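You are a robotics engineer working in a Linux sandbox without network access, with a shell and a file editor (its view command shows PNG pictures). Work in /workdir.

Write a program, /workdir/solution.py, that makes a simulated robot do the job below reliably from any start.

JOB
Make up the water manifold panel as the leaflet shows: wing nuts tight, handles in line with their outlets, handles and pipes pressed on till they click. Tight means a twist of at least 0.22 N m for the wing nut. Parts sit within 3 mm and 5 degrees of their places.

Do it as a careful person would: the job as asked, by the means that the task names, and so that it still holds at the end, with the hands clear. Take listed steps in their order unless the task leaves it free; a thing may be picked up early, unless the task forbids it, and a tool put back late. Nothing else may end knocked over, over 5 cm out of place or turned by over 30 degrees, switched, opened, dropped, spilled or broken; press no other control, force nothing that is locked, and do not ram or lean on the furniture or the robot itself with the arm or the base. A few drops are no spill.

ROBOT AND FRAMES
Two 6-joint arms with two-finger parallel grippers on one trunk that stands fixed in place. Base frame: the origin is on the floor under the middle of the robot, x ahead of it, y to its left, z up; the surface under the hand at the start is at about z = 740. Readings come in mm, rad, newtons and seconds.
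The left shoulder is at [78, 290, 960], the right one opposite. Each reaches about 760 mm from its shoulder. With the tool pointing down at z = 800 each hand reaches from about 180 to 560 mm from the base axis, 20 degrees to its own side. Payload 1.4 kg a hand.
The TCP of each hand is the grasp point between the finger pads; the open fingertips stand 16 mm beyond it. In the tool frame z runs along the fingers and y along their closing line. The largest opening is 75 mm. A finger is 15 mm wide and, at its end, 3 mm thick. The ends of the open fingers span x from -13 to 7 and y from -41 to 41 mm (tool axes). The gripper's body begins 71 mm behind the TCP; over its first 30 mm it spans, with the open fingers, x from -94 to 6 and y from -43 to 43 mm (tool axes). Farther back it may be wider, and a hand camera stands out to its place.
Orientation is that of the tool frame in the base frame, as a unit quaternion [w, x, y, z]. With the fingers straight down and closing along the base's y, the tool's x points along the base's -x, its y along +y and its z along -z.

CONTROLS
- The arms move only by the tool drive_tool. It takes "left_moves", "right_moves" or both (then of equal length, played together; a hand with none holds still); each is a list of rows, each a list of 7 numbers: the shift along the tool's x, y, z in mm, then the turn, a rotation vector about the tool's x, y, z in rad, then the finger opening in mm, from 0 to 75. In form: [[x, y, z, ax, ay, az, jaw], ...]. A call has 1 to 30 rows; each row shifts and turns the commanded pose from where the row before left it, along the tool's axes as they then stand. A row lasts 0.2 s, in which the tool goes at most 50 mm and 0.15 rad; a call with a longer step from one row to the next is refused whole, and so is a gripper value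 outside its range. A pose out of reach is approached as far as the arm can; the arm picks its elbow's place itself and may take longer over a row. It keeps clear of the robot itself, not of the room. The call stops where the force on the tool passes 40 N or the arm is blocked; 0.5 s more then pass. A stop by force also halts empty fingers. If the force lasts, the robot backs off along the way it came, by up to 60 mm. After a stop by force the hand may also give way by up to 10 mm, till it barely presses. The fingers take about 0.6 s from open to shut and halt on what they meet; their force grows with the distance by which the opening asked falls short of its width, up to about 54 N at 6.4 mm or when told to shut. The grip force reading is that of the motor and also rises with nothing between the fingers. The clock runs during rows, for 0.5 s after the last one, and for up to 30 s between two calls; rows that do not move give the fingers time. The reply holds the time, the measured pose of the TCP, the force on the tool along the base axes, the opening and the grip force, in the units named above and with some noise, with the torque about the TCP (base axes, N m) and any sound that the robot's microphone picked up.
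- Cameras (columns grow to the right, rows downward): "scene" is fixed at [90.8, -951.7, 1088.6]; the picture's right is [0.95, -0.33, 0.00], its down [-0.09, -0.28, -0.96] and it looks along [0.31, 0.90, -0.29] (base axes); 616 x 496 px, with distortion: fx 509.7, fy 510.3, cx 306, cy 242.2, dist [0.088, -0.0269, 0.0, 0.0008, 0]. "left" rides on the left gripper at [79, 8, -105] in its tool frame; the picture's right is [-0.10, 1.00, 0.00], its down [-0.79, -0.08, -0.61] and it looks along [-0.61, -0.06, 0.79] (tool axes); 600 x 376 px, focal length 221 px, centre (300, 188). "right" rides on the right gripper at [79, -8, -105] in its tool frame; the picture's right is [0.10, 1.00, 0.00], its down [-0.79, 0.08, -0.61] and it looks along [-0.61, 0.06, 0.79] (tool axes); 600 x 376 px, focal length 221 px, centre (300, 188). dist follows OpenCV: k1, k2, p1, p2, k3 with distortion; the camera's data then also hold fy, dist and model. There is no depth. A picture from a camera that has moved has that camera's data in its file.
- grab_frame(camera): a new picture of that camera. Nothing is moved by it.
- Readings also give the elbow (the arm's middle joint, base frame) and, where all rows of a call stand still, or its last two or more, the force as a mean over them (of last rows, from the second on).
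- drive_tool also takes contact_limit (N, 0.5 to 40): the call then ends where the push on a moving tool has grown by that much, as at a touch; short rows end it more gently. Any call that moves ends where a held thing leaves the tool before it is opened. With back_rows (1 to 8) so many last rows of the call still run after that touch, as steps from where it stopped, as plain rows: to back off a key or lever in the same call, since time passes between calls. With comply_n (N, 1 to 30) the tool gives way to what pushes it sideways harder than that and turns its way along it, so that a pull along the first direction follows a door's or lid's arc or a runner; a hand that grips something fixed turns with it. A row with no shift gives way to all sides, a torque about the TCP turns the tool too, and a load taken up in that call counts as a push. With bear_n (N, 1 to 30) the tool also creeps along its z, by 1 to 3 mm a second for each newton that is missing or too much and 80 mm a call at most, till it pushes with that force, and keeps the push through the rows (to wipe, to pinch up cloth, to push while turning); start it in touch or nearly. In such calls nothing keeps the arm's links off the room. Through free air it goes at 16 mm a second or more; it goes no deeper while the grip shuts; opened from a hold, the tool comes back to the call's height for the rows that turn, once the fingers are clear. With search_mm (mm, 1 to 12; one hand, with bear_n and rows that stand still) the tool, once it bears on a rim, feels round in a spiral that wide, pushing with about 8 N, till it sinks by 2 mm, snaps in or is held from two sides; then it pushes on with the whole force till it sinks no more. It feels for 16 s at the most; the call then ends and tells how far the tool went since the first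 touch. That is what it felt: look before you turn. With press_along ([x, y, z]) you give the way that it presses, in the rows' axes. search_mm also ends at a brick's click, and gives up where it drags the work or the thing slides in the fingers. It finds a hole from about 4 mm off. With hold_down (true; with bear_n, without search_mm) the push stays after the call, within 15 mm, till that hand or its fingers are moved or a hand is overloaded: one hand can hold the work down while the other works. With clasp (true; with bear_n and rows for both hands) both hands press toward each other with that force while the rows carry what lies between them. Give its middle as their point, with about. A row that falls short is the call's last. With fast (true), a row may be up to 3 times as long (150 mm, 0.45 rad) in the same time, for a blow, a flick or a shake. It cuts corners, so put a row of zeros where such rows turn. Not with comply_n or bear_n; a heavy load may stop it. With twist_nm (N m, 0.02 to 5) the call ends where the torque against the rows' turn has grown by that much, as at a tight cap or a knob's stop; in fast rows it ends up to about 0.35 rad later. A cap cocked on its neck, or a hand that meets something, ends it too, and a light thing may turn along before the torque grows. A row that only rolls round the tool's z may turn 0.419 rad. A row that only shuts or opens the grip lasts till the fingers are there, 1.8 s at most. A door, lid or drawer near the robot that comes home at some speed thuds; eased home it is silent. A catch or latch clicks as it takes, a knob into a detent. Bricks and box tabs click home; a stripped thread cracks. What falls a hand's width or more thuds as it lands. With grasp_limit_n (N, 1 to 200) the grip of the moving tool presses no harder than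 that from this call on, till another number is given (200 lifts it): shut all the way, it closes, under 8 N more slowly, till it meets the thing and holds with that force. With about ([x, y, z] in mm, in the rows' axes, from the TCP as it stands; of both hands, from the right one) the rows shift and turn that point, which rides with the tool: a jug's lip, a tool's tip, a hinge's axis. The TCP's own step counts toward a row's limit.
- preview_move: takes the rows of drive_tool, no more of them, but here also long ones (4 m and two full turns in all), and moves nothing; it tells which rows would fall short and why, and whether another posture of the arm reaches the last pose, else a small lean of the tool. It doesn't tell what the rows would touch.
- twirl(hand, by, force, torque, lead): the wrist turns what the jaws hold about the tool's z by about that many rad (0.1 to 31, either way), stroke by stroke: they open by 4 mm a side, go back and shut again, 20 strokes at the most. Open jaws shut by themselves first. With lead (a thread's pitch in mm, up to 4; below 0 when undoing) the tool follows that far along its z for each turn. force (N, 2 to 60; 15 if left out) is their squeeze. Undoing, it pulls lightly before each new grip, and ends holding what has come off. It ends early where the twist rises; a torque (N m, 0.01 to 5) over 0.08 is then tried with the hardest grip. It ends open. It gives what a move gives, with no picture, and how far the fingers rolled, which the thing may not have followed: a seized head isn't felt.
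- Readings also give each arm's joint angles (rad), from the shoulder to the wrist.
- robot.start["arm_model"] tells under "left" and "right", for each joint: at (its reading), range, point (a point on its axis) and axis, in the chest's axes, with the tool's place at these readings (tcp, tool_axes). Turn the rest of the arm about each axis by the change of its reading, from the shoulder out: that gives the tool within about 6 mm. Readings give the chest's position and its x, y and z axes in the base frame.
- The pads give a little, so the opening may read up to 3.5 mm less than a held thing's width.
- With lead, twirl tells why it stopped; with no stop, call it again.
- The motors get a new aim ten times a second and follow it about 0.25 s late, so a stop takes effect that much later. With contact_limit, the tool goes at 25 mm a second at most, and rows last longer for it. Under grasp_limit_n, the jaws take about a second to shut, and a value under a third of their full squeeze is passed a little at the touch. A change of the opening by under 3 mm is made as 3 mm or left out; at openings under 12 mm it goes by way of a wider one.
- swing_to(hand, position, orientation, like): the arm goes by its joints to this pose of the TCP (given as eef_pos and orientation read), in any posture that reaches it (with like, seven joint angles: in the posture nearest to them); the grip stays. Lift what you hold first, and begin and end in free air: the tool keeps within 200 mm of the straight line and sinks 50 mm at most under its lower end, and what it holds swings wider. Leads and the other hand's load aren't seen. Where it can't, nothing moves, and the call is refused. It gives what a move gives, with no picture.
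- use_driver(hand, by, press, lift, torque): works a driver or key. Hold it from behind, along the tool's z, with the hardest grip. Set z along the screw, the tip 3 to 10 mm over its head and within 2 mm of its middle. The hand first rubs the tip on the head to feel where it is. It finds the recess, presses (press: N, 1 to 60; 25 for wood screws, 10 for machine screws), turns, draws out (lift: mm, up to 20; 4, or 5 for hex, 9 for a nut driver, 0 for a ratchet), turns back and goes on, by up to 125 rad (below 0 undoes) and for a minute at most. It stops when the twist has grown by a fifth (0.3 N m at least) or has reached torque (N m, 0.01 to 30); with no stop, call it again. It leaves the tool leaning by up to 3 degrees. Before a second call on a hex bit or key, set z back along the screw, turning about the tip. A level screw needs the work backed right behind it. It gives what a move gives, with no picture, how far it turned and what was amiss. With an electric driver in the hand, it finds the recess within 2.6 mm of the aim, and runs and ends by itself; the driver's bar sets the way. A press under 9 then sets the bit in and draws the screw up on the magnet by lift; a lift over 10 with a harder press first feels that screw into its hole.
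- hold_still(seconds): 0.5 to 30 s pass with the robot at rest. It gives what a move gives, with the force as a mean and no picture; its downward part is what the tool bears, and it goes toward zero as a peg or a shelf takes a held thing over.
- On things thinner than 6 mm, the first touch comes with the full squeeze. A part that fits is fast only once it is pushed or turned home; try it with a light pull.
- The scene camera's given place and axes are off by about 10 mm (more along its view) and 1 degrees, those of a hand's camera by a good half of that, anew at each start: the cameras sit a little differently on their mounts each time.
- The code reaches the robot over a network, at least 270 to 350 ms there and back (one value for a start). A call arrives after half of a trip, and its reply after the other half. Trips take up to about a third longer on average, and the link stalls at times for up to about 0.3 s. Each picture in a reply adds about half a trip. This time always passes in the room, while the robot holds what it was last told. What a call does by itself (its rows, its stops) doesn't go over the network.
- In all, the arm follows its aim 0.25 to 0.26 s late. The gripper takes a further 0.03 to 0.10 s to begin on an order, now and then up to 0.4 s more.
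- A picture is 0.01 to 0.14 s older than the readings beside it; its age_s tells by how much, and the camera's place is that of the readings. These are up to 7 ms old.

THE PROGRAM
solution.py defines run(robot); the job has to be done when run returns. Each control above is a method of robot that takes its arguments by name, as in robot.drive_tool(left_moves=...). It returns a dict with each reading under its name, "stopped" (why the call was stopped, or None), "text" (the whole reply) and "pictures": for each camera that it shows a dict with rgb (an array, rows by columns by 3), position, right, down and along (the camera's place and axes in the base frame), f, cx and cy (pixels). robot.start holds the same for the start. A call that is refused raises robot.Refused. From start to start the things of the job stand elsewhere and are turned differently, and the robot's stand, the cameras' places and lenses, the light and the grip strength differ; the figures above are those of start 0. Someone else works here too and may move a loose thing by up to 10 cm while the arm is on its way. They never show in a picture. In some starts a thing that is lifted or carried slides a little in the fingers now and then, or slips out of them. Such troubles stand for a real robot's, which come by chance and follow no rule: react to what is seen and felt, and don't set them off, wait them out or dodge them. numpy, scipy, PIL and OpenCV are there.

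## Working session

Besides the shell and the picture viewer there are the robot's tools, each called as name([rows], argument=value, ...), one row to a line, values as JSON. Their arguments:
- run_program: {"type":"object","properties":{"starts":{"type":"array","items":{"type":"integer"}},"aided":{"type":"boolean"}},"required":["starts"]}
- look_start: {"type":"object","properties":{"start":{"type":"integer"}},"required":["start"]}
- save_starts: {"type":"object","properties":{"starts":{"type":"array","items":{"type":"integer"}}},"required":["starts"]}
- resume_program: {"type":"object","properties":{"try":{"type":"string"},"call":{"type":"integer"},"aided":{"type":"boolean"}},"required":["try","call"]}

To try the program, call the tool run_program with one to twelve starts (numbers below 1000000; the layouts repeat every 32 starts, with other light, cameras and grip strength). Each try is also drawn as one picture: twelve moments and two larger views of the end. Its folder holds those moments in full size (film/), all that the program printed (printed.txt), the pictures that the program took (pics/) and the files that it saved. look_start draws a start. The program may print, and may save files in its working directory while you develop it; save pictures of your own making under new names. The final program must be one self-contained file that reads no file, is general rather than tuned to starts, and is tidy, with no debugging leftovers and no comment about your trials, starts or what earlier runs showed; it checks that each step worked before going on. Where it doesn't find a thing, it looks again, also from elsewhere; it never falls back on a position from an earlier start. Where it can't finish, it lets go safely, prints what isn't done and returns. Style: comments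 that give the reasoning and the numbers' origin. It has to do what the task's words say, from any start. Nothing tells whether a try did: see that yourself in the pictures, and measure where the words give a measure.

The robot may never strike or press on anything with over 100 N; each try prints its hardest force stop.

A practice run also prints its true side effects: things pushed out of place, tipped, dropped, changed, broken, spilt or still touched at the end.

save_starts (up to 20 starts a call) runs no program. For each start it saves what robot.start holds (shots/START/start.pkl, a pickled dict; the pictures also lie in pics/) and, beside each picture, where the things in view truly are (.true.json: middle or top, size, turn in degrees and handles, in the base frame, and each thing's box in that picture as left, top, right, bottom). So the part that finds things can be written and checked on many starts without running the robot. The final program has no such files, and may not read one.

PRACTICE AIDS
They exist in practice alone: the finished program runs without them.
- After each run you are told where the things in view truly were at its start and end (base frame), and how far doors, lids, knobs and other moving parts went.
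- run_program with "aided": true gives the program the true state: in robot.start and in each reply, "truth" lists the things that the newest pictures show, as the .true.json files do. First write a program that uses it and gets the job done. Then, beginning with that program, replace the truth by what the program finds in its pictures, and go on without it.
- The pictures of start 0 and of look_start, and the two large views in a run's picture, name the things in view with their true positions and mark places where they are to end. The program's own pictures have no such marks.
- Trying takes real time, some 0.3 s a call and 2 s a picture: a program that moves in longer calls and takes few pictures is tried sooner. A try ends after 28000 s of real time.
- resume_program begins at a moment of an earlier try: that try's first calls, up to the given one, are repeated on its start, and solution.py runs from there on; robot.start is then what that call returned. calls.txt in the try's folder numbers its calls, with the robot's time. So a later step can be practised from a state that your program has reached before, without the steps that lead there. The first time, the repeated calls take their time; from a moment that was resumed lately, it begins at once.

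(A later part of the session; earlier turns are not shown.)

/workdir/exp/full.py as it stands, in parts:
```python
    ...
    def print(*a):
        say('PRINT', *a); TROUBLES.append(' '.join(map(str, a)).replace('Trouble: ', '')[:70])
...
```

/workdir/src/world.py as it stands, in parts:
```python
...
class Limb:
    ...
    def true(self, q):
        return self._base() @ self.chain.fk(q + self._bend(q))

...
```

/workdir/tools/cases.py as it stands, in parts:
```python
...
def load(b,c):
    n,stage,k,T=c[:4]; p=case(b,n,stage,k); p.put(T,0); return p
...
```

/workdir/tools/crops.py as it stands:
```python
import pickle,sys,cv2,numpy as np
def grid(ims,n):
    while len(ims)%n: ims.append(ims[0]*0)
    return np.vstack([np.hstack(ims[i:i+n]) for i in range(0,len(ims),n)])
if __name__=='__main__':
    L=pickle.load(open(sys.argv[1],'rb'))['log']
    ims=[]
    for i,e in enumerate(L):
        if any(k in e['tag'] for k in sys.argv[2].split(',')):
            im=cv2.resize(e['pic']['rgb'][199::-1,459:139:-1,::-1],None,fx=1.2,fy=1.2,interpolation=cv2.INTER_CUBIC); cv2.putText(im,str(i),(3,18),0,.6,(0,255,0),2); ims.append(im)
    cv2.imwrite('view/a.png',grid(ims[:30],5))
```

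```bash
cd /workdir; cat exp/debug.py exp/full.py exp/p11.py; cat tools/mk.sh tools/plantest.py tools/cover.py tools/cases.py tools/ed.py
```

```text
# ---- development only
import pickle, time, os, sys, traceback, copy
np.set_printoptions(suppress=True, linewidth=200, precision=2)
LOG = dict(views=[], calls=[]); T0 = time.time(); NCALL = [0]; VERBOSE = [0]; START = [None]; BENCH = [None]
def say(*a):
    s = '[%d %.0fs] ' % (NCALL[0], time.time() - T0) + ' '.join(str(x) for x in a)
    open('trace.txt', 'a').write(s + '\n')
def err(A, B):
    return np.r_[A[:3, 3] - B[:3, 3], np.degrees(rotvec(A[:3, :3] @ B[:3, :3].T))].round(1)
class Spy:
    def __init__(s, r): s.r = r; s.start = r.start; s.Refused = r.Refused; s.truth = r.start.get('truth')
    def __getattr__(s, n):
        f = getattr(s.r, n)
        def g(**k):
            NCALL[0] += 1; out = f(**k)
            if out.get('truth'): s.truth = out['truth']
            LOG['calls'].append((NCALL[0], n, k, {a: b for a, b in out.items() if a not in ('pictures', 'text')}))
            if n != 'grab_frame':
                h = k.get('hand') or ('left' if 'left_moves' in k else 'right')
                extra = [l for l in out['text'].split('\n') if not l.startswith(('time', 'left', 'right', 'chest', 'stopped')) and 'so far' not in l]
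                if VERBOSE[0] or out['stopped'] or extra:
                    say('   ', len(k.get(h + '_moves', [])), {a: b for a, b in k.items() if 'moves' not in a}, out.get(h + '_eef_pos'), 'F', out.get(h + '_mean force', out.get(h + '_force')), 'M', out.get(h + '_ft_torque'), 'o', out.get(h + '_opening'), (out['stopped'] or '')[:80], extra or '')
            return out
        return g
def state(b):
    m = b.world.members
    return dict(P=b.world.P.copy(), m=[{k: (('ref', m.index(v)) if any(v is x for x in m) else v) for k, v in t.__dict__.items()
        if k in ('local', 'carrier', 'error', 'q', 'q_seen', 'load', 'balance', 'aim', 'jaw', 'held', 'mount', 'seat', 'opening', 'width', 'home', 'trim', 'misses', 'tight', 'stalls')} for t in m], leaflet=b.leaflet.local.copy())
def restore(b, s):
    if 'leaflet' in s: b.leaflet.local = s['leaflet']
    m = b.world.members; b.world.P = s['P'].copy() if 'P' in s else b.world.P
    for t, d in zip(m, s['m']):
        for k, v in d.items():
            if k != 'opening': setattr(t, k, m[v[1]] if isinstance(v, tuple) and len(v) and isinstance(v[0], str) and v[0] == 'ref' else v)
        if 'opening' in d: t.set(t.q, d['opening'])
def mark(b, name):
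    say('MARK', name); pickle.dump(dict(state(b), call=NCALL[0], start=START[0]), open('mark_%s.pkl' % name, 'wb'))
def short(t): return ''.join(w[:3] for w in t.name.split()[:2])
def hook(cls, name):
    def deco(g):
        f = getattr(cls, name); setattr(cls, name, lambda s, *a, **k: g(f, s, *a, **k))
    return deco
def log_view(b, v):
    st = state(b); del st['P']; LOG['views'].append(dict(copy.deepcopy(st), call=NCALL[0], hand=v.limb.hand, report={b.world.members.index(t): r for t, r in v.report.items()})); v.index = len(LOG['views']) - 1
def hooks():
    @hook(Lookout, '__init__')
    def _(f, b, robot): f(b, robot); BENCH[0] = b
    @hook(View, 'anchor')
    def _(f, v, thing):
        f(v, thing); b = BENCH[0]; log_view(b, v); arm = v.limb
        say(' look', v.index, arm.hand[0], ' '.join('%s %.2f' % (short(t), q) for t, (q, n) in v.report.items() if n > 25 and (q < .45 and t.name != 'fingers' or t is arm.held or t is b.panel or t is WATCH[0])), *[f(b, arm) for f in NOTE])
    @hook(Lookout, 'look')
    def _(f, b, arm, watch=None, *a, **k): WATCH[0] = watch; return f(b, arm, watch, *a, **k)
    @hook(Search, 'share')
    def _(f, s, T):
        q = f(s, T); say(' search', s.kind.name, s.point.round(), '->', carry(T, s.kind.shape.middle[None])[0].round(), 'tilt %.0f' % np.degrees(np.arccos(T[2, 2].clip(-1, 1))), '%.2f' % q); return q
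    for name in MORE: name()
WATCH = [None]; MORE = []; NOTE = []
def dump(): LOG['start'] = START[0]; pickle.dump(LOG, open('log.pkl', 'wb'))
RUN = run
def run(robot):
    r = Spy(robot); START[0] = robot.start; hooks()
    try: experiment(r)
    except Exception: print(traceback.format_exc()[-300:]); say(traceback.format_exc())
    dump(); print('calls', NCALL[0], 'secs', round(time.time() - T0), 'cpu', round(time.process_time()))
def resumed(robot, path, cls):
    s = pickle.load(open(path, 'rb')); now = robot.start; robot.start = START[0] = s['start']; b = cls(robot); restore(b, s); NCALL[0] = s['call']; b.surveyed = True
    return b
def truth(b, word, near):
    c = [t for t in b.robot.truth or [] if word in t['name']]
    if not c: return None
    t = min(c, key=lambda t: np.linalg.norm(np.array(t['centre']) - near)); return t['centre'], t['yaw'], t['tilt']
_print = print; SEAT = [None]; NSTEP = [0]; TROUBLES = []
def rel(b, part):
    """truth of the part in the true panel's frame (middle), yaw and tilt"""
    T = b.robot.truth or []; P = [t for t in T if 'panel' in t['name']]
    if P: b.true_panel = P[0]
    if not hasattr(b, 'true_panel'): return ''
    P = b.true_panel; words = part.name.split(); c = [t for t in T if all(w in t['name'] for w in words)]
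    if not c: return ''
    R = spin(UP, np.radians(P['yaw'] + 90)); mine = carry(inv(b.panel.T), part.middle[None])[0]
    f = lambda t: (np.array(t['centre']) - [*P['centre'][:2], 772]) @ R
    t = min(c, key=lambda t: np.linalg.norm(f(t) - mine))
    return 'true-est %s yaw %d tilt %d' % ((f(t) - mine).round(1), (t['yaw'] - P['yaw'] + 90) % 180 - 90, t['tilt']) if np.linalg.norm(f(t) - mine) < 30 else 'true?'
def ms(b, part, seat): s, t, y = b.miss(part, seat); return '%s t%.1f y%.1f' % (s.round(1), t, y)
def job_hooks():
    global print
    def print(*a):
        say('PRINT', *a); TROUBLES.append(' '.join(map(str, a)).replace('Trouble: ', '')[:70])
    NOTE.append(lambda b, arm: (ms(b, arm.held, SEAT[0]) + ' ' + rel(b, arm.held)) if arm.held is not None and SEAT[0] is not None else rel(b, WATCH[0] or arm.held) if WATCH[0] or arm.held else '')
    @hook(Job, 'attempt')
    def _(f, b, step, *a):
        say('STEP', step.__name__, *[getattr(x, 'name', '') for x in a[:1]]); ok = f(b, step, *a)
        if ok and step.__name__ != 'park': NSTEP[0] += 1; mark(b, '%02d' % NSTEP[0])
        dump()
        if len(TROUBLES) >= MOST[0] or os.path.exists('/workdir/STOP') or os.path.exists('STOP'): raise KeyboardInterrupt
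        return ok
    @hook(Hands, 'route')
    def _(f, b, part, *a):
        t = time.time(); r = f(b, part, *a)
        say('ROUTE', part.name, part.middle.round(), 'tilt %.0f cost %.1f' % (np.degrees(np.arccos(part.T[2, 2].clip(-1, 1))), r.cost), r.arm.hand, 'w', part.kind.width[r.way], 'd', part.kind.depth[r.way], 'lean', np.degrees([lean_of(part.T @ r.pick), lean_of(r.target @ r.hold)]).round(), 'goal', r.goal, r.target[:3, 3].round(), '%.0fs' % (time.time() - t)); return r
    @hook(Hands, 'take')
    def _(f, b, r): SEAT[0] = None; ROUTE[0] = r; f(b, r); ROUTE[0] = None
    @hook(Arm, 'grip')
    def _(f, a, o):
        r = ROUTE[0]; e = err(a.T, r.part.T @ r.pick) if r and o == 0 else None; f(a, o)
        if e is not None: say(' grip', e, a.opening)
    @hook(Hands, 'offer')
    def _(f, b, arm, seat, mouth): SEAT[0] = seat; f(b, arm, seat, mouth)
    @hook(Arm, 'settle')
    def _(f, a, T, shake=3):
        f(a, T, shake)
        if shake < 2: say(' down' if shake else ' press', ms(BENCH[0], a.held, SEAT[0]) if SEAT[0] is not None and a.held else err(a.T, T), 'push %.0f' % (((a.held.kind.mass if a.held else 0) - a.load) * 9.81), 'F', a.reply.get(a.hand + '_mean force', a.reply[a.hand + '_force']), a.sounds)
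        else: say(' settle', a.hand[0], err(a.T, T), 'lead', ((a.lead - a.sag(a.q)) * 1000).round(), *(['trim', (a.trim * np.ones(6) * 1000).round()] if a.load > 0 else []))
    @hook(Arm, 'take_aim')
    def _(f, a):
        T, t = a.T, a.reply['time']; f(a)
        if apart(T, a.T)[0] > 3 or a.reply['time'] == t: say(' AIM moved', err(a.T, T), a.reply['time'] - t)
    @hook(Job, 'check')
    def _(f, b, part, seat, *a): say('CHECK', part.name, ms(b, part, seat), rel(b, part)); f(b, part, seat, *a)
    @hook(Job, 'plan_stroke')
    def _(f, b, nut, snug):
        p = f(b, nut, snug); PLAN[0] = '%s w%.0f d%.0f lean %.0f plan %.2f' % (p[0].hand[0], nut.kind.width[p[1]], nut.kind.depth[p[1]], np.degrees(lean_of(nut.T @ p[2])), p[3][-1]); return p
    @hook(Job, 'stroke')
    def _(f, b, nut, snug):
        FOLLOW[0] = ''; out = f(b, nut, snug); say('STROKE', PLAN[0], out, 'z %.1f' % (inv(b.panel.T) @ nut.T)[2, 3], FOLLOW[0]); return out
    @hook(Arm, 'follow')
    def _(f, a, way, **how):
        out = f(a, way, **how); FOLLOW[0] += ' %.0fN/%.2f' % (np.linalg.norm(a.reply[a.hand + '_force']), a.reply[a.hand + '_ft_torque'][2]); return out
MOST = [14]; RESUME = [None]; ROUTE = [None]; PLAN = [None]; FOLLOW = [None]
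MORE.append(job_hooks)
def experiment(robot):
    try:
        if RESUME[0]: NSTEP[0] = int(RESUME[0][-6:-4]); resumed(robot, RESUME[0], Job).build()
        else: RUN(robot)
    except KeyboardInterrupt: _print('ABORTED')
    finally: _print(len(TROUBLES) - 1, 'troubles:', '; '.join(TROUBLES[:6] + TROUBLES[6:][-2:]))
def p11():
    @hook(Job, 'tighten')
    def _(f, b, nut): nut.tight = True
    @hook(Arm, 'hold')
    def _(f, a, part):
        f(a, part)
        if part is not None and 'handle' in part.name:
            s = a.world.save(); say('PRELIFT'); BENCH[0].look(a); a.world.restore(s)
    @hook(Job, 'press_home')
    def _(f, b, arm, seat):
        part = arm.held; f(b, arm, seat); say('HOME', part.name, ms(b, part, seat), rel(b, part))
        if 'handle' in part.name:
            part.loosen(part.doubt(0.06, 0.01, 0.5, 0.5)); b.inspect(part.middle, 40, watch=part); say('SEEN', part.name, ms(b, part, seat), rel(b, part))
    @hook(Job, 'to_do')
    def _(f, b):
        step, parts = f(b)
        return (None, []) if parts and 'pipe' in parts[0].name and len(parts) < 5 else (step, parts)
MORE.append(p11)
#!/bin/sh
# mk.sh [experiment]: builds solution.py (with the development hooks if an experiment is named)
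cd /workdir
F=""; for f in head kin solid shapes world find space arm plan work hands job; do [ -f src/$f.py ] && F="$F src/$f.py"; done
if [ -n "$1" ]; then cat $F exp/debug.py $(for e in "$@"; do echo exp/$e.py; done) > solution.py; else cat $F > solution.py; fi
python3 -m py_compile solution.py
exec(open("/workdir/tools/lg.py").read().split("if __na"+"me")[0])
def truth_of(n):
    out={}
    for f in sorted(glob.glob(f'shots/{n}/pics/*.true.json')):
        for t in json.load(open(f))['things']: out[(t['name'],tuple(t['centre']))]=t
    return list(out.values())
Zr=lambda a: rot(UP*np.radians(a))
def true_pose(t):
    n,p,y=t['name'],np.array(t['centre']),t['yaw']; col=RED if 'red' in n or 'hot' in n else BLUE
    if 'panel' in n: return 'panel',pose(Zr(y+90),[*p[:2],BOARD_Z])
    if 'manifold' in n: k=1 if col==RED else -1; R=Zr(y+90*k); return n,pose(R,[*(p-R@[36*k,6.3,0])[:2],773])
    if 'bar' in n: return n,pose(Zr(y+90),[*p[:2],754])
    if 'handle' in n: R=Zr(y+90)@rot([np.radians(t['tilt']),0,0]); return n.replace('valve ',''),pose(R,p-R@[0,0,9])
    if 'nut' in n: R=Zr(y)@rot([np.radians(t['tilt']),0,0]); return n,pose(R,p-R@[0,0,10])
    return n.replace(' stub',''),pose(None,p-[0,0,45])
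class Fake:
    Refused=KeyError
    def __init__(s,n): s.start=pickle.load(open(f'shots/{n}/start.pkl','rb'))
def setup(b,n):
    tr=[true_pose(t) for t in truth_of(n)]; left=list(b.parts); c=spread(UP,.01,.01,1,1)
    for p in b.parts: p.local=None; p.carrier=None; p.seat=None; p.tight=False; p.misses=0
    rp=sorted([T[:3,3] for m,T in tr if m=='red pipe'],key=lambda p:p[0]); d=rp[-1]-rp[0]; R=rot(UP*np.arctan2(d[1],d[0]))
    b.tray.put(pose(R,rp[0]-R@[5,-346,0]),c); b.leaflet.local[0,3]=211
    for m,T in tr:
        if m=='panel': b.panel.put(T,c)
        elif 'pipe' not in m: p=[p for p in left if p.name==m][0]; left.remove(p); p.put(T,c)
    for s,col in ((1,BLUE),(-1,RED)):
        for p,(x,y) in zip(b.pipes[col],RACK): p.put(b.tray.T@pose(None,[x,s*y,0]),c)
OUT=[]
class Dry(Job):
    def review(s,p):
        if p.local is None: raise Trouble('hidden')
    def take(s,r):
        OUT.append('%s%.0f%s%d>%d'%(short(r.part)[-3:-2].upper(),r.cost,r.arm.hand[0],np.degrees(lean_of(r.part.T@r.pick)),np.degrees(lean_of(r.target@r.hold)))+('' if r.goal is not None else '~')) if r.cost>LIMIT else 0
        r.part.lay(r.settled,s.panel,.01,.01,1,1); s.moving=r.part
    def set_down(s,*a): pass
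    def set_aside(s,p): super().set_aside(p); OUT.append('(aside)')
    def offer(s,arm,seat,m): s.moving.seat=seat; raise StopIteration
    def tighten(s,nut):
        nut.tight=True
        tot=0;n=0
        while tot<13*np.pi and n<8:
            arm,way,grip,turns=s.plan_stroke(nut,n>2); nut.lay(s.on_stud(nut,turns[-1]),s.panel,.01,.01,1,1); tot+=turns[-1]; n+=1
            if n==3: nut.local[2,3]=53
        OUT.append('[%s %.1f w%d l%d]'%(arm.hand[0],tot/n,nut.kind.width[way],np.degrees(lean_of(nut.T@grip))))
if __name__=='__main__':
  b=None; LIMIT=float(sys.argv[2])
  for n in eval(sys.argv[1]):
    if n==14: continue
    if b is None: b=Dry(Fake(n))
    setup(b,n); OUT.clear(); t=time.time()
    b.surveyed=True; bad=[]
    while True:
        step,parts=b.to_do()
        if not parts: break
        p=parts[0]
        try: step(p)
        except StopIteration: pass
        except Trouble as e:
            if 'hidden' not in str(e): OUT.append('!!!%s %s %s'%(step.__name__,p.name,p.middle.round()))
            p.seat=pose(None,[999,0,0]); p.tight=True
    print(n,b.panel.T[:2,3].round(),'%.0fs'%(time.time()-t),' '.join(OUT),flush=True)
exec(open("/workdir/tools/plantest.py").read().split("if __na"+"me")[0])
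rng=np.random.default_rng(int(sys.argv[2]) if len(sys.argv)>2 else 0)
def drop(kind,relief,xy):
    pts=np.vstack([kind.shape.hull,kind.shape.points])-kind.shape.middle
    def height(R,xy):
        p=pts@R.transpose(0,2,1); return (relief.top(xy[:,None]+.97*p[...,:2])-p[...,2]).max(1)
    R=(rot(rng.normal(size=3)*(.15 if kind.mass else 1.2))@rot(UP*rng.uniform(0,7)))[None]; xy=xy[None]; z=height(R,xy)
    for k in range(260):
        s=.12*.99**k; R2=rot(rng.normal(size=(24,3))*s*min(1,30/kind.shape.radius))@R; xy2=xy+rng.normal(size=(24,2))*s*9; z2=height(R2,xy2)
        c=z2+.12*np.linalg.norm(xy2-xy,axis=1); i=c.argmin()
        if c[i]<z[0]: R,xy,z=R2[i:i+1],xy2[i:i+1],z2[i:i+1]
    return pose(R[0],np.r_[xy[0],z[0]]-R[0]@kind.shape.middle)
def build(b,stage):
    S=b.SIDE; put=lambda p,s:(p.put(b.panel.T@s,0,b.panel),setattr(p,'seat',s))
    if stage>0:
        for c in S: put(b.manifolds[c][0],seat_at(S[c]*SEAT_X,0,SEAT_Z))
    if stage>1:
        for p,y in zip(b.bars,(STUD_Y,-STUD_Y)): put(p,seat_at(0,y,BAR_Z))
    if stage>2:
        for p,y in zip(b.nuts,(STUD_Y,-STUD_Y)): put(p,seat_at(0,y,52))
    if stage>3:
        for c in S:
            for p,y in zip(b.handles[c],BRANCHES): put(p,seat_at(S[c]*(SEAT_X+STEM_X),y,SEAT_Z+STEM_FOOT))
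def case(b,n,stage,k):
    setup(b,n); build(b,stage)
    return [b.manifolds[RED]+b.manifolds[BLUE],b.bars,b.nuts,b.handles[RED]+b.handles[BLUE],b.pipes[RED]+b.pipes[BLUE]][stage][k]
def trial(b,p,stage):
    OUT.clear()
    try: [b.fit_manifold,b.fit_bar,b.start_nut,b.fit_handle,b.fit_pipe][stage](p)
    except StopIteration: return True
    except Trouble as e: return False
LIMIT=0
if __name__=='__main__':
  b=Dry(Fake(0)); res=[]
  for it in range(int(sys.argv[1])):
    n=rng.choice([k for k in range(32) if k!=14]); stage=rng.choice([0,1,1,2,2,3,3,3,4,4,4]); k=rng.integers(6 if stage>2 else 2)
    p=case(b,n,stage,k)
    if p.local is None: continue
    m=p.middle[:2]; xy=m+unit(b.panel.T[:2,3]-m)*rng.uniform(0,110)+rng.normal(size=2)*30
    if xy[0]<185: continue
    T=drop(p.kind,b.relief(but=[p]),xy); p.put(T,0); t=time.time(); L=carry(inv(b.tray.T),p.middle[None])[0]; Lp=carry(inv(b.panel.T),p.middle[None])[0]
    ok=trial(b,p,stage); res.append((n,stage,k,T,ok)); pickle.dump(res,open('/workdir/view/cover%s.pkl'%sys.argv[2],'wb'))
    print(len(res)-1,'OK ' if ok else 'BAD',n,p.name,'tray',L.round(),'panel',Lp.round(),'tilt %.0f'%np.degrees(np.arccos(T[2,2])),' '.join(OUT),'%.0fs'%(time.time()-t),flush=True)
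exec(open("/workdir/tools/cover.py").read().split("if __na"+"me")[0])
def draw(b,p,label):
    r=b.relief(); r2=b.relief(but=[p]); c=(p.middle[:2]-r.CORNER).astype(int); s=np.s_[max(c[0]-110,0):c[0]+110,c[1]-110:c[1]+110]
    h=r.height[s]; im=cv2.applyColorMap(((h-740)*2.4).clip(0,255).astype('u1'),cv2.COLORMAP_TURBO); im[r2.height[s]<h]=255
    im=cv2.resize(im[::-1,::-1],(330,330),interpolation=cv2.INTER_NEAREST); cv2.putText(im,label,(3,14),0,.45,(255,255,255),1); return im
def load(b,c):
    n,stage,k,T=c[:4]; p=case(b,n,stage,k); p.put(T,0); return p
def diag(b,p):
    out=[]
    for a in b.arms:
        o=picks(a,b.relief(a.other.parked),b.relief(a.other.parked,[p]),p); out.append('%s %.1f'%(a.hand[0],min(c for c,_ in o)))
    return ' '.join(out)
if __name__=='__main__':
    b=Dry(Fake(0)); R=pickle.load(open('view/cover1.pkl','rb')); ims=[]
    for i,c in enumerate(R):
        if not c[4] and c[1]!=1: p=load(b,c); d=diag(b,p); ims.append(draw(b,p,'%d %s %s'%(i,short(p),p.middle[:2].round())));  cv2.putText(ims[-1],d,(3,322),0,.45,(255,255,255),1)
    for n,k,pt in((5,'bar',[484,-560]),(15,'red handle',[550,-515])):
        setup(b,n); build(b,1 if k=='bar' else 3); p=min([p for p in b.parts if k in p.name],key=lambda p:np.linalg.norm(p.middle[:2]-pt)); d=diag(b,p); ims.append(draw(b,p,'S%d %s'%(n,p.middle[:2].round()))); cv2.putText(ims[-1],d,(3,322),0,.45,(255,255,255),1)
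    cv2.imwrite('view/a.png',grid(ims,5))
import re
def sub(f,a,b,n=1):
    s=open(f).read(); assert s.count(a)>=1,(f,a); assert n==0 or s.count(a)==n,(f,a,s.count(a)); open(f,'w').write(s.replace(a,b))
def span(f,a,z,b):
    s=open(f).read(); assert s.count(a)==1,(f,a,s.count(a)); i=s.index(a); j=s.index(z,i+1) if z else len(s); open(f,'w').write(s[:i]+b+s[j:])
```

```bash
cd /workdir; cp -r src bak/ctx12; export OMP_NUM_THREADS=1; time python3 tools/cases.py; cat tools/lg.py | head -40
```

```text
import sys,os,glob,json; os.chdir('/workdir'); sys.path.insert(0,'tools')
for f in 'head kin solid shapes world find space arm plan work hands job'.split():
    if os.path.exists(f'src/{f}.py'): exec(compile(open(f'src/{f}.py').read(),f'src/{f}.py','exec'))
exec(open('exp/debug.py').read())
from crops import grid
def say(*a): print(*a)
class Run:
    def __init__(s,name):
        s.dir=(glob.glob(f'runs/{name}')+glob.glob(f'runs/{name}*'))[0]; s.L=pickle.load(open(s.dir+'/log.pkl','rb')); s.start=s.L['start']; s._b=None
        s.pics=[c[0] for c in s.L['calls'] if c[1]=='grab_frame']; s.files=sorted((f for f in glob.glob(s.dir+'/pics/*.png') if not os.path.basename(f).startswith('000')),key=lambda f:int(os.path.basename(f).split('_')[0]))[-len(s.pics):]
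    @property
    def b(s):
        if s._b is None: s._b=globals().get('Job',Lookout)(s)
        return s._b
    def picture(s,call):
        f=s.files[s.pics.index(call)]; p=json.load(open(f[:-4]+'.json')); p['rgb']=cv2.imread(f)[...,::-1]; return p
    def view(s,i):
        e=s.L['views'][i]; import copy; restore(s.b,copy.deepcopy(e)); a=s.b.arms[e['hand']=='right']; v=View(a,s.picture(e['call'])); v.anchor(s.b.panel if s.b.tray.local is None else s.b.tray); return v
    def show(s,i,z=3,crop=(170,40,430,230),dots=True):
        v=s.view(i); im=overlay(s.b.world,v,z,crop=crop,dots=dots); cv2.putText(im,str(i),(3,18),0,.6,(255,255,0),2); return im
def overlay(w,v,s=3,things=None,crop=None,dots=True):
    things=things or [t for t in w.things() if t.name!='palm']
    e=Edges(v,things,3); im=cv2.resize(v.rgb[...,::-1],None,fx=s,fy=s,interpolation=cv2.INTER_CUBIC)
    im=(255*(im/255)**.75).astype('u1')
    if len(e.uv) and dots:
        o,sc=e.pick(np.zeros(len(e.uv)),np.ones(len(e.uv)))
        for u,a,b in zip(e.uv,o,sc): cv2.circle(im,tuple(((u+.5)*s).astype(int)),0 if s<3 else 1,(255,0,255) if abs(a)>1 else (0,255,0) if b>.3 else (0,255,255),-1)
    if crop: im=im[int(crop[1]*s):int(crop[3]*s),int(crop[0]*s):int(crop[2]*s)]
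    return im[::-1,::-1].copy()
if __name__=='__main__':
    r=Run(sys.argv[1]); I=eval(sys.argv[2]); k=eval('dict(%s)'%(sys.argv[3] if len(sys.argv)>3 else '')); n=k.pop('n',2)
    cv2.imwrite('view/a.png',grid([r.show(i,**k) for i in I],n))
real	0m32.271s
user	0m29.229s
sys	0m2.696s
```

View /workdir/view/a.png

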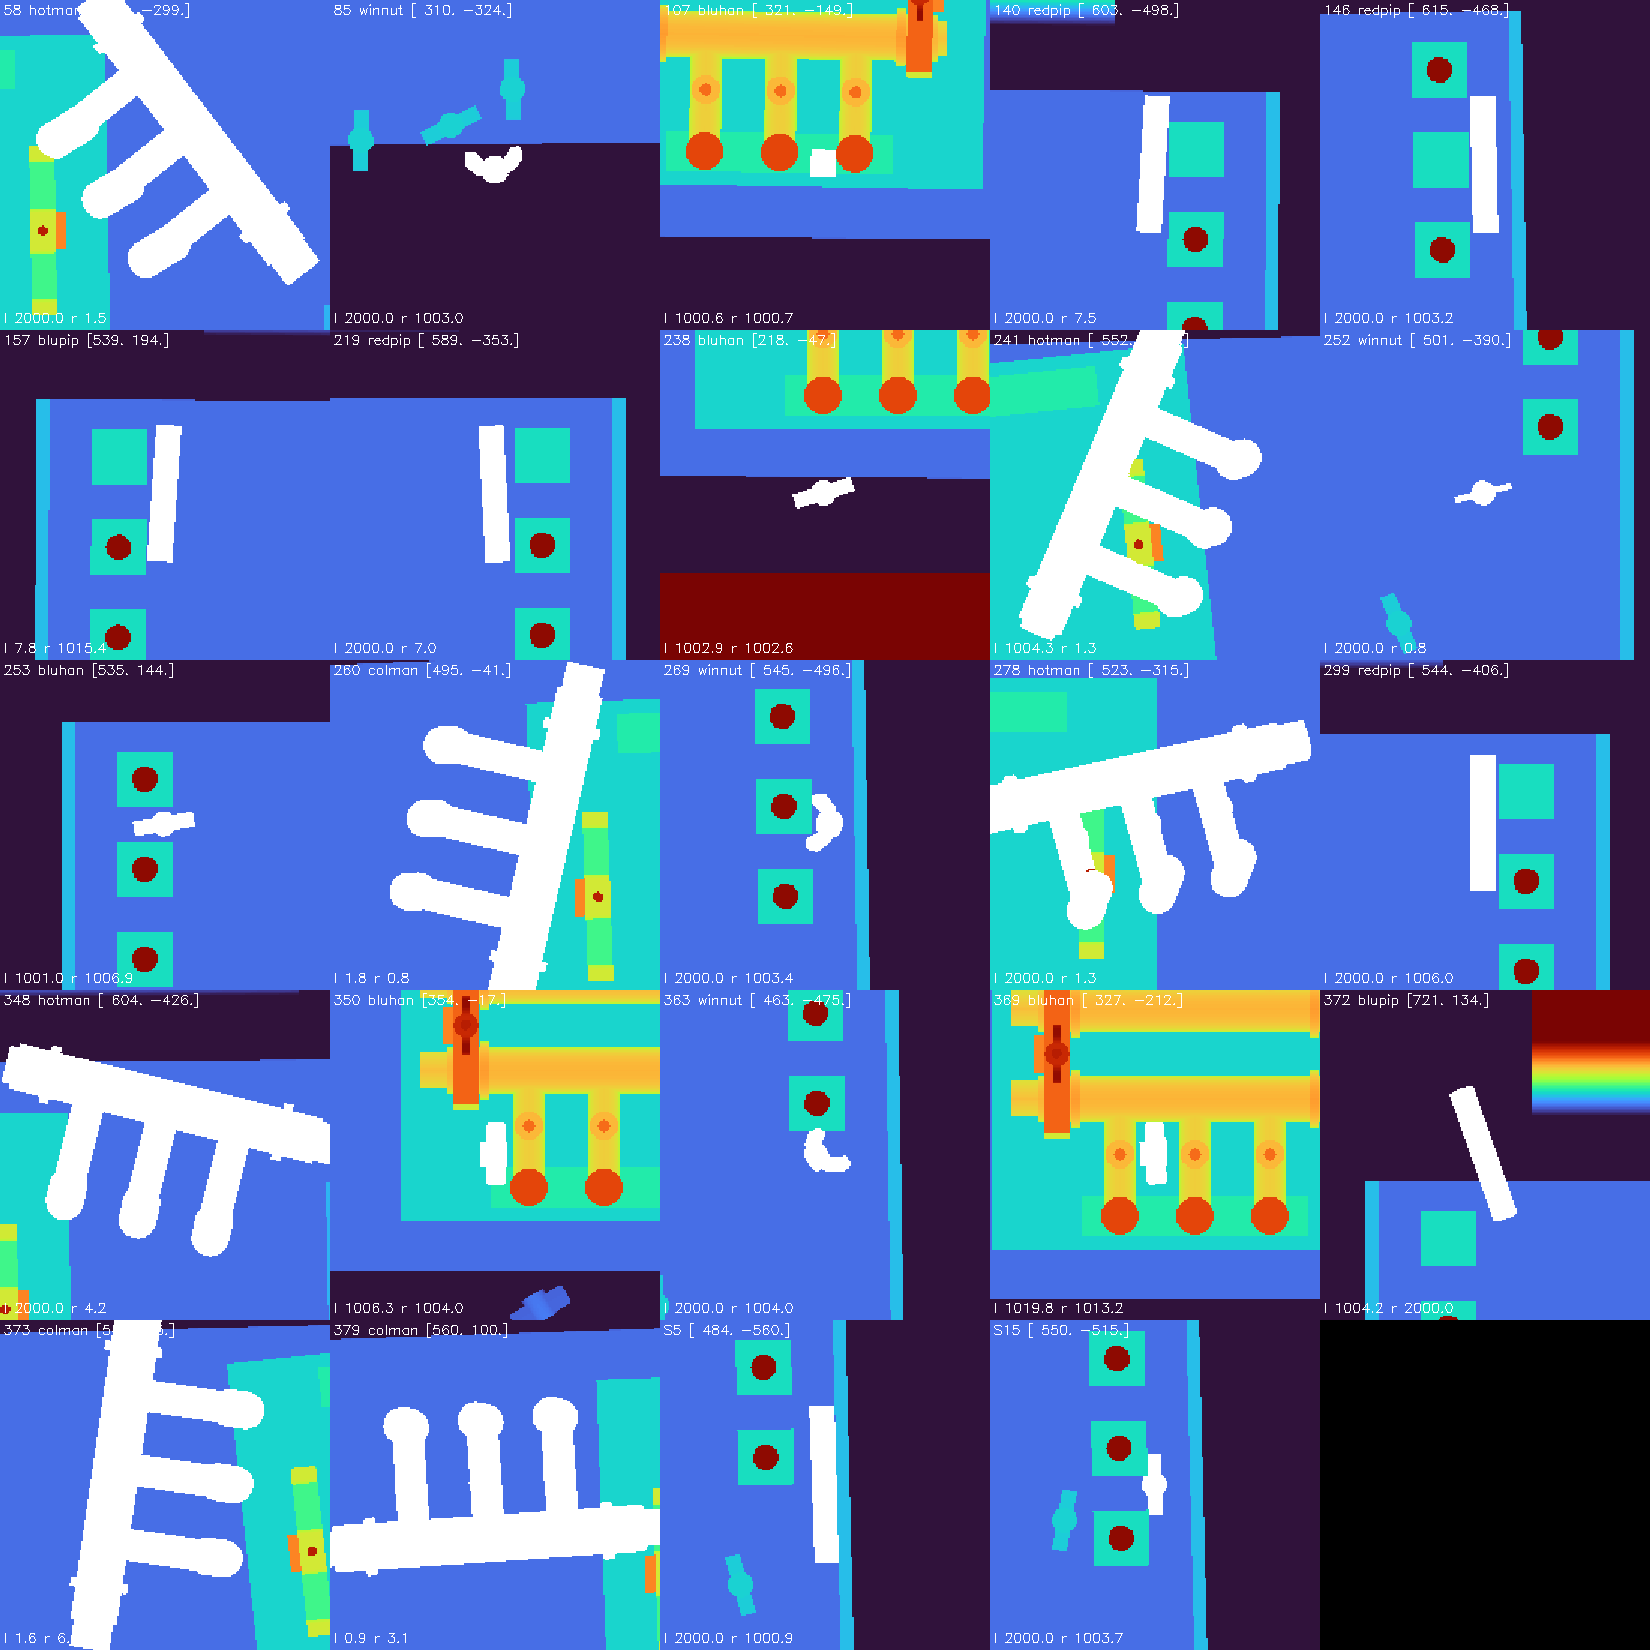

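```bash
cd /workdir; ls runs | tail -30 | tr '\n' ' '; for d in runs/02[3-6]_*; do echo; echo $d; grep -E "STEP fit_(handle|pipe)| press .*snap" $d/trace.txt | awk '/STEP/{k=$4} /snap/{match($0,/push [0-9]+ F \[[^]]*\]/); print k, substr($0,RSTART,RLENGTH)}' | tr '\n' ';' | sed 's/fit_//g'; done; ls shots/5/pics
```

```text
017_start0 017_start1 018_start0 019_start0 019_start13 019_start15 019_start5 020_start0 020_start2 020_start28 020_start5 021_start0 021_start2 021_start28 021_start5 022_start2 023_start0 023_start16 023_start2 023_start28 024_start0 024_start7 025_start15 025_start16 025_start28 025_start5 026_start0 026_start13 026_start24 026_start28 
runs/023_start0
handle ;handle ;handle ;handle ;handle ;handle ;pipe ;pipe ;pipe ;pipe ;pipe ;pipe ;
runs/023_start16

runs/023_start2
handle ;handle ;handle ;handle ;handle ;handle ;pipe ;pipe ;pipe ;pipe ;pipe ;pipe ;
runs/023_start28

runs/024_start0
 ;
runs/024_start7
 ;
runs/025_start15
handle ;handle ;handle ;handle ;handle ;
runs/025_start16
handle ;handle ;handle ;handle ;handle ;
runs/025_start28
handle ;handle ;handle ;handle ;handle ;handle ;
runs/025_start5

runs/026_start0
handle push 21 F [1.51, 0.37, 22.02];handle push 28 F [0.36, 0.48, 27.8];handle push 21 F [-2.77, -1.02, 21.88];handle push 21 F [-1.97, 0.0, 20.24];handle push 21 F [0.47, 1.0, 22.13];handle push 21 F [0.52, 0.41, 22.17];pipe push 14 F [-1.29, -0.96, 14.66];pipe push 21 F [0.14, 1.49, 20.75];
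runs/026_start13
handle push 21 F [-2.83, 0.3, 22.89];handle push 28 F [-5.07, -0.61, 26.86];handle push 28 F [-6.3, -0.25, 26.23];handle push 21 F [-1.84, 0.1, 20.59];handle push 21 F [0.61, 0.49, 23.66];handle push 21 F [1.2, 0.67, 22.17];pipe push 21 F [-6.2, -0.36, 23.7];pipe push 14 F [-2.94, 0.18, 11.42];
runs/026_start24

runs/026_start28
handle push 28 F [-5.01, -1.2, 26.24];handle push 21 F [-6.56, -2.4, 22.58];handle push 21 F [-2.06, 0.18, 22.71];handle push 21 F [-1.6, -0.22, 21.55];handle push 28 F [-3.18, 1.61, 25.38];handle push 21 F [-3.36, -1.07, 23.33];pipe push 21 F [0.14, 0.4, 22.04];pipe push 21 F [-1.99, -1.06, 21.34];000_left.json
000_left.png
000_left.true.json
000_right.json
000_right.png
000_right.true.json
000_scene.json
000_scene.png
000_scene.true.json
```

```bash
cd /workdir; for d in runs/025_start1[56] runs/023_start2; do echo $d; grep -E " press .*snap" $d/trace.txt | cut -c1-120 | head -8; done; python3 - <<'E'
import cv2,json
im=cv2.imread('shots/5/pics/000_right.png'); print(im.shape)
t=json.load(open('shots/5/pics/000_right.true.json'))['things']
for x in t: 
    if 'bar' in x['name']: print(x)
cv2.imwrite('view/a.png',cv2.resize(im[::-1,::-1],None,fx=2,fy=2,interpolation=cv2.INTER_CUBIC))
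E
```

```text
runs/025_start15
[1005 3227s]  press [ 0.6 -2.7 -5.2] t0.9 y-0.1 F [-7.76, -1.05, 23.61] lead [  0.1   1.2 -16.1] snap
[1132 3779s]  press [-2.  -0.1 -6.9] t0.2 y-0.0 F [0.71, -0.48, 28.62] lead [  2.7  -0.2 -17.5] snap
[1198 4109s]  press [ 0.6  0.7 -3.5] t0.5 y0.1 F [1.63, -0.28, 21.07] lead [  1.1  -0.9 -12.3] snap
[1225 4216s]  press [-0.2 -0.3 -3. ] t0.6 y0.0 F [-0.02, 0.01, 21.62] lead [  0.3   0.1 -14. ] snap
[1278 4387s]  press [-0.1 -1.  -4. ] t0.8 y-0.1 F [-9.49, -1.98, 17.25] lead [  0.6   0.3 -13.8] snap
runs/025_start16
[635 2107s]  press [-0.9  1.4 -3.1] t0.6 y-0.1 F [5.12, 1.21, 16.33] lead [  1.1  -1.  -10.1] snap
[673 2252s]  press [-3.6  1.4 -5.2] t0.6 y-0.1 F [0.77, -1.24, 27.51] lead [  3.8  -0.3 -21.1] snap
[704 2344s]  press [-2.3 -1.3 -5.8] t0.1 y-0.1 F [-0.77, -0.47, 27.72] lead [  2.6   1.4 -18.3] snap
[806 2667s]  press [-1.9 -0.8 -3.1] t1.1 y-0.1 F [1.74, 0.53, 24.73] lead [  2.5   0.4 -11.9] snap
[834 2765s]  press [-0.3 -0.1 -2.4] t0.5 y0.2 F [3.96, -3.42, 17.01] lead [  0.5  -0.  -10.6] snap
runs/023_start2
[759 2698s]  press [-0.1  0.4 -2.5] t0.2 y-0.0 F [1.12, -0.03, 18.7] lead [  0.4   0.3 -10.4] snap
[790 2813s]  press [-0.9  0.3 -2.1] t0.2 y-0.1 F [3.85, 0.34, 21.75] lead [  0.8  -0.4 -13.1] snap
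[815 2897s]  press [-2.2  0.3 -0.3] t0.9 y0.3 F [-0.81, -0.23, 17.98] lead [ 1.7  0.4 -7.7] snap
[839 2987s]  press [-4.7 -1.5 -3.5] t1.1 y0.4 F [2.74, 0.03, 29.3] lead [ 4.6  1.6 -8.7] snap
[866 3068s]  press [-1.6 -1.5 -1. ] t0.6 y0.3 F [0.79, -0.13, 19.89] lead [ 1.2  1.4 -6.7] snap
[889 3139s]  press [-2.2 -1.6 -0.2] t0.9 y0.3 F [1.29, -0.22, 21.66] lead [ 1.5  1.6 -7.3] snap
[917 3228s]  press [-0.5 -4.3 -5.8] t1.0 y-0.2 F [-1.73, 3.14, 24.76] lead [  1.2   2.5 -13.3] snap
[945 3318s]  press [ 2.5 -4.5 -1.4] t2.0 y0.1 F [-1.54, 4.17, 18.98] lead [ -1.    2.2 -12.7] snap
(376, 600, 3)
{'name': 'clamp bar', 'centre': [484.0, -560.0, 760.0], 'size': [16.0, 104.0, 12.0], 'yaw': 92.0, 'tilt': 0, 'foot_top_z': [754.0, 766.0], 'box': [253, 183, 265, 222]}
{'name': 'clamp bar', 'centre': [416.0, 151.0, 760.0], 'size': [16.0, 104.0, 12.0], 'yaw': 2.0, 'tilt': 0, 'foot_top_z': [754.0, 766.0], 'box': [560, 187, 600, 197]}
```

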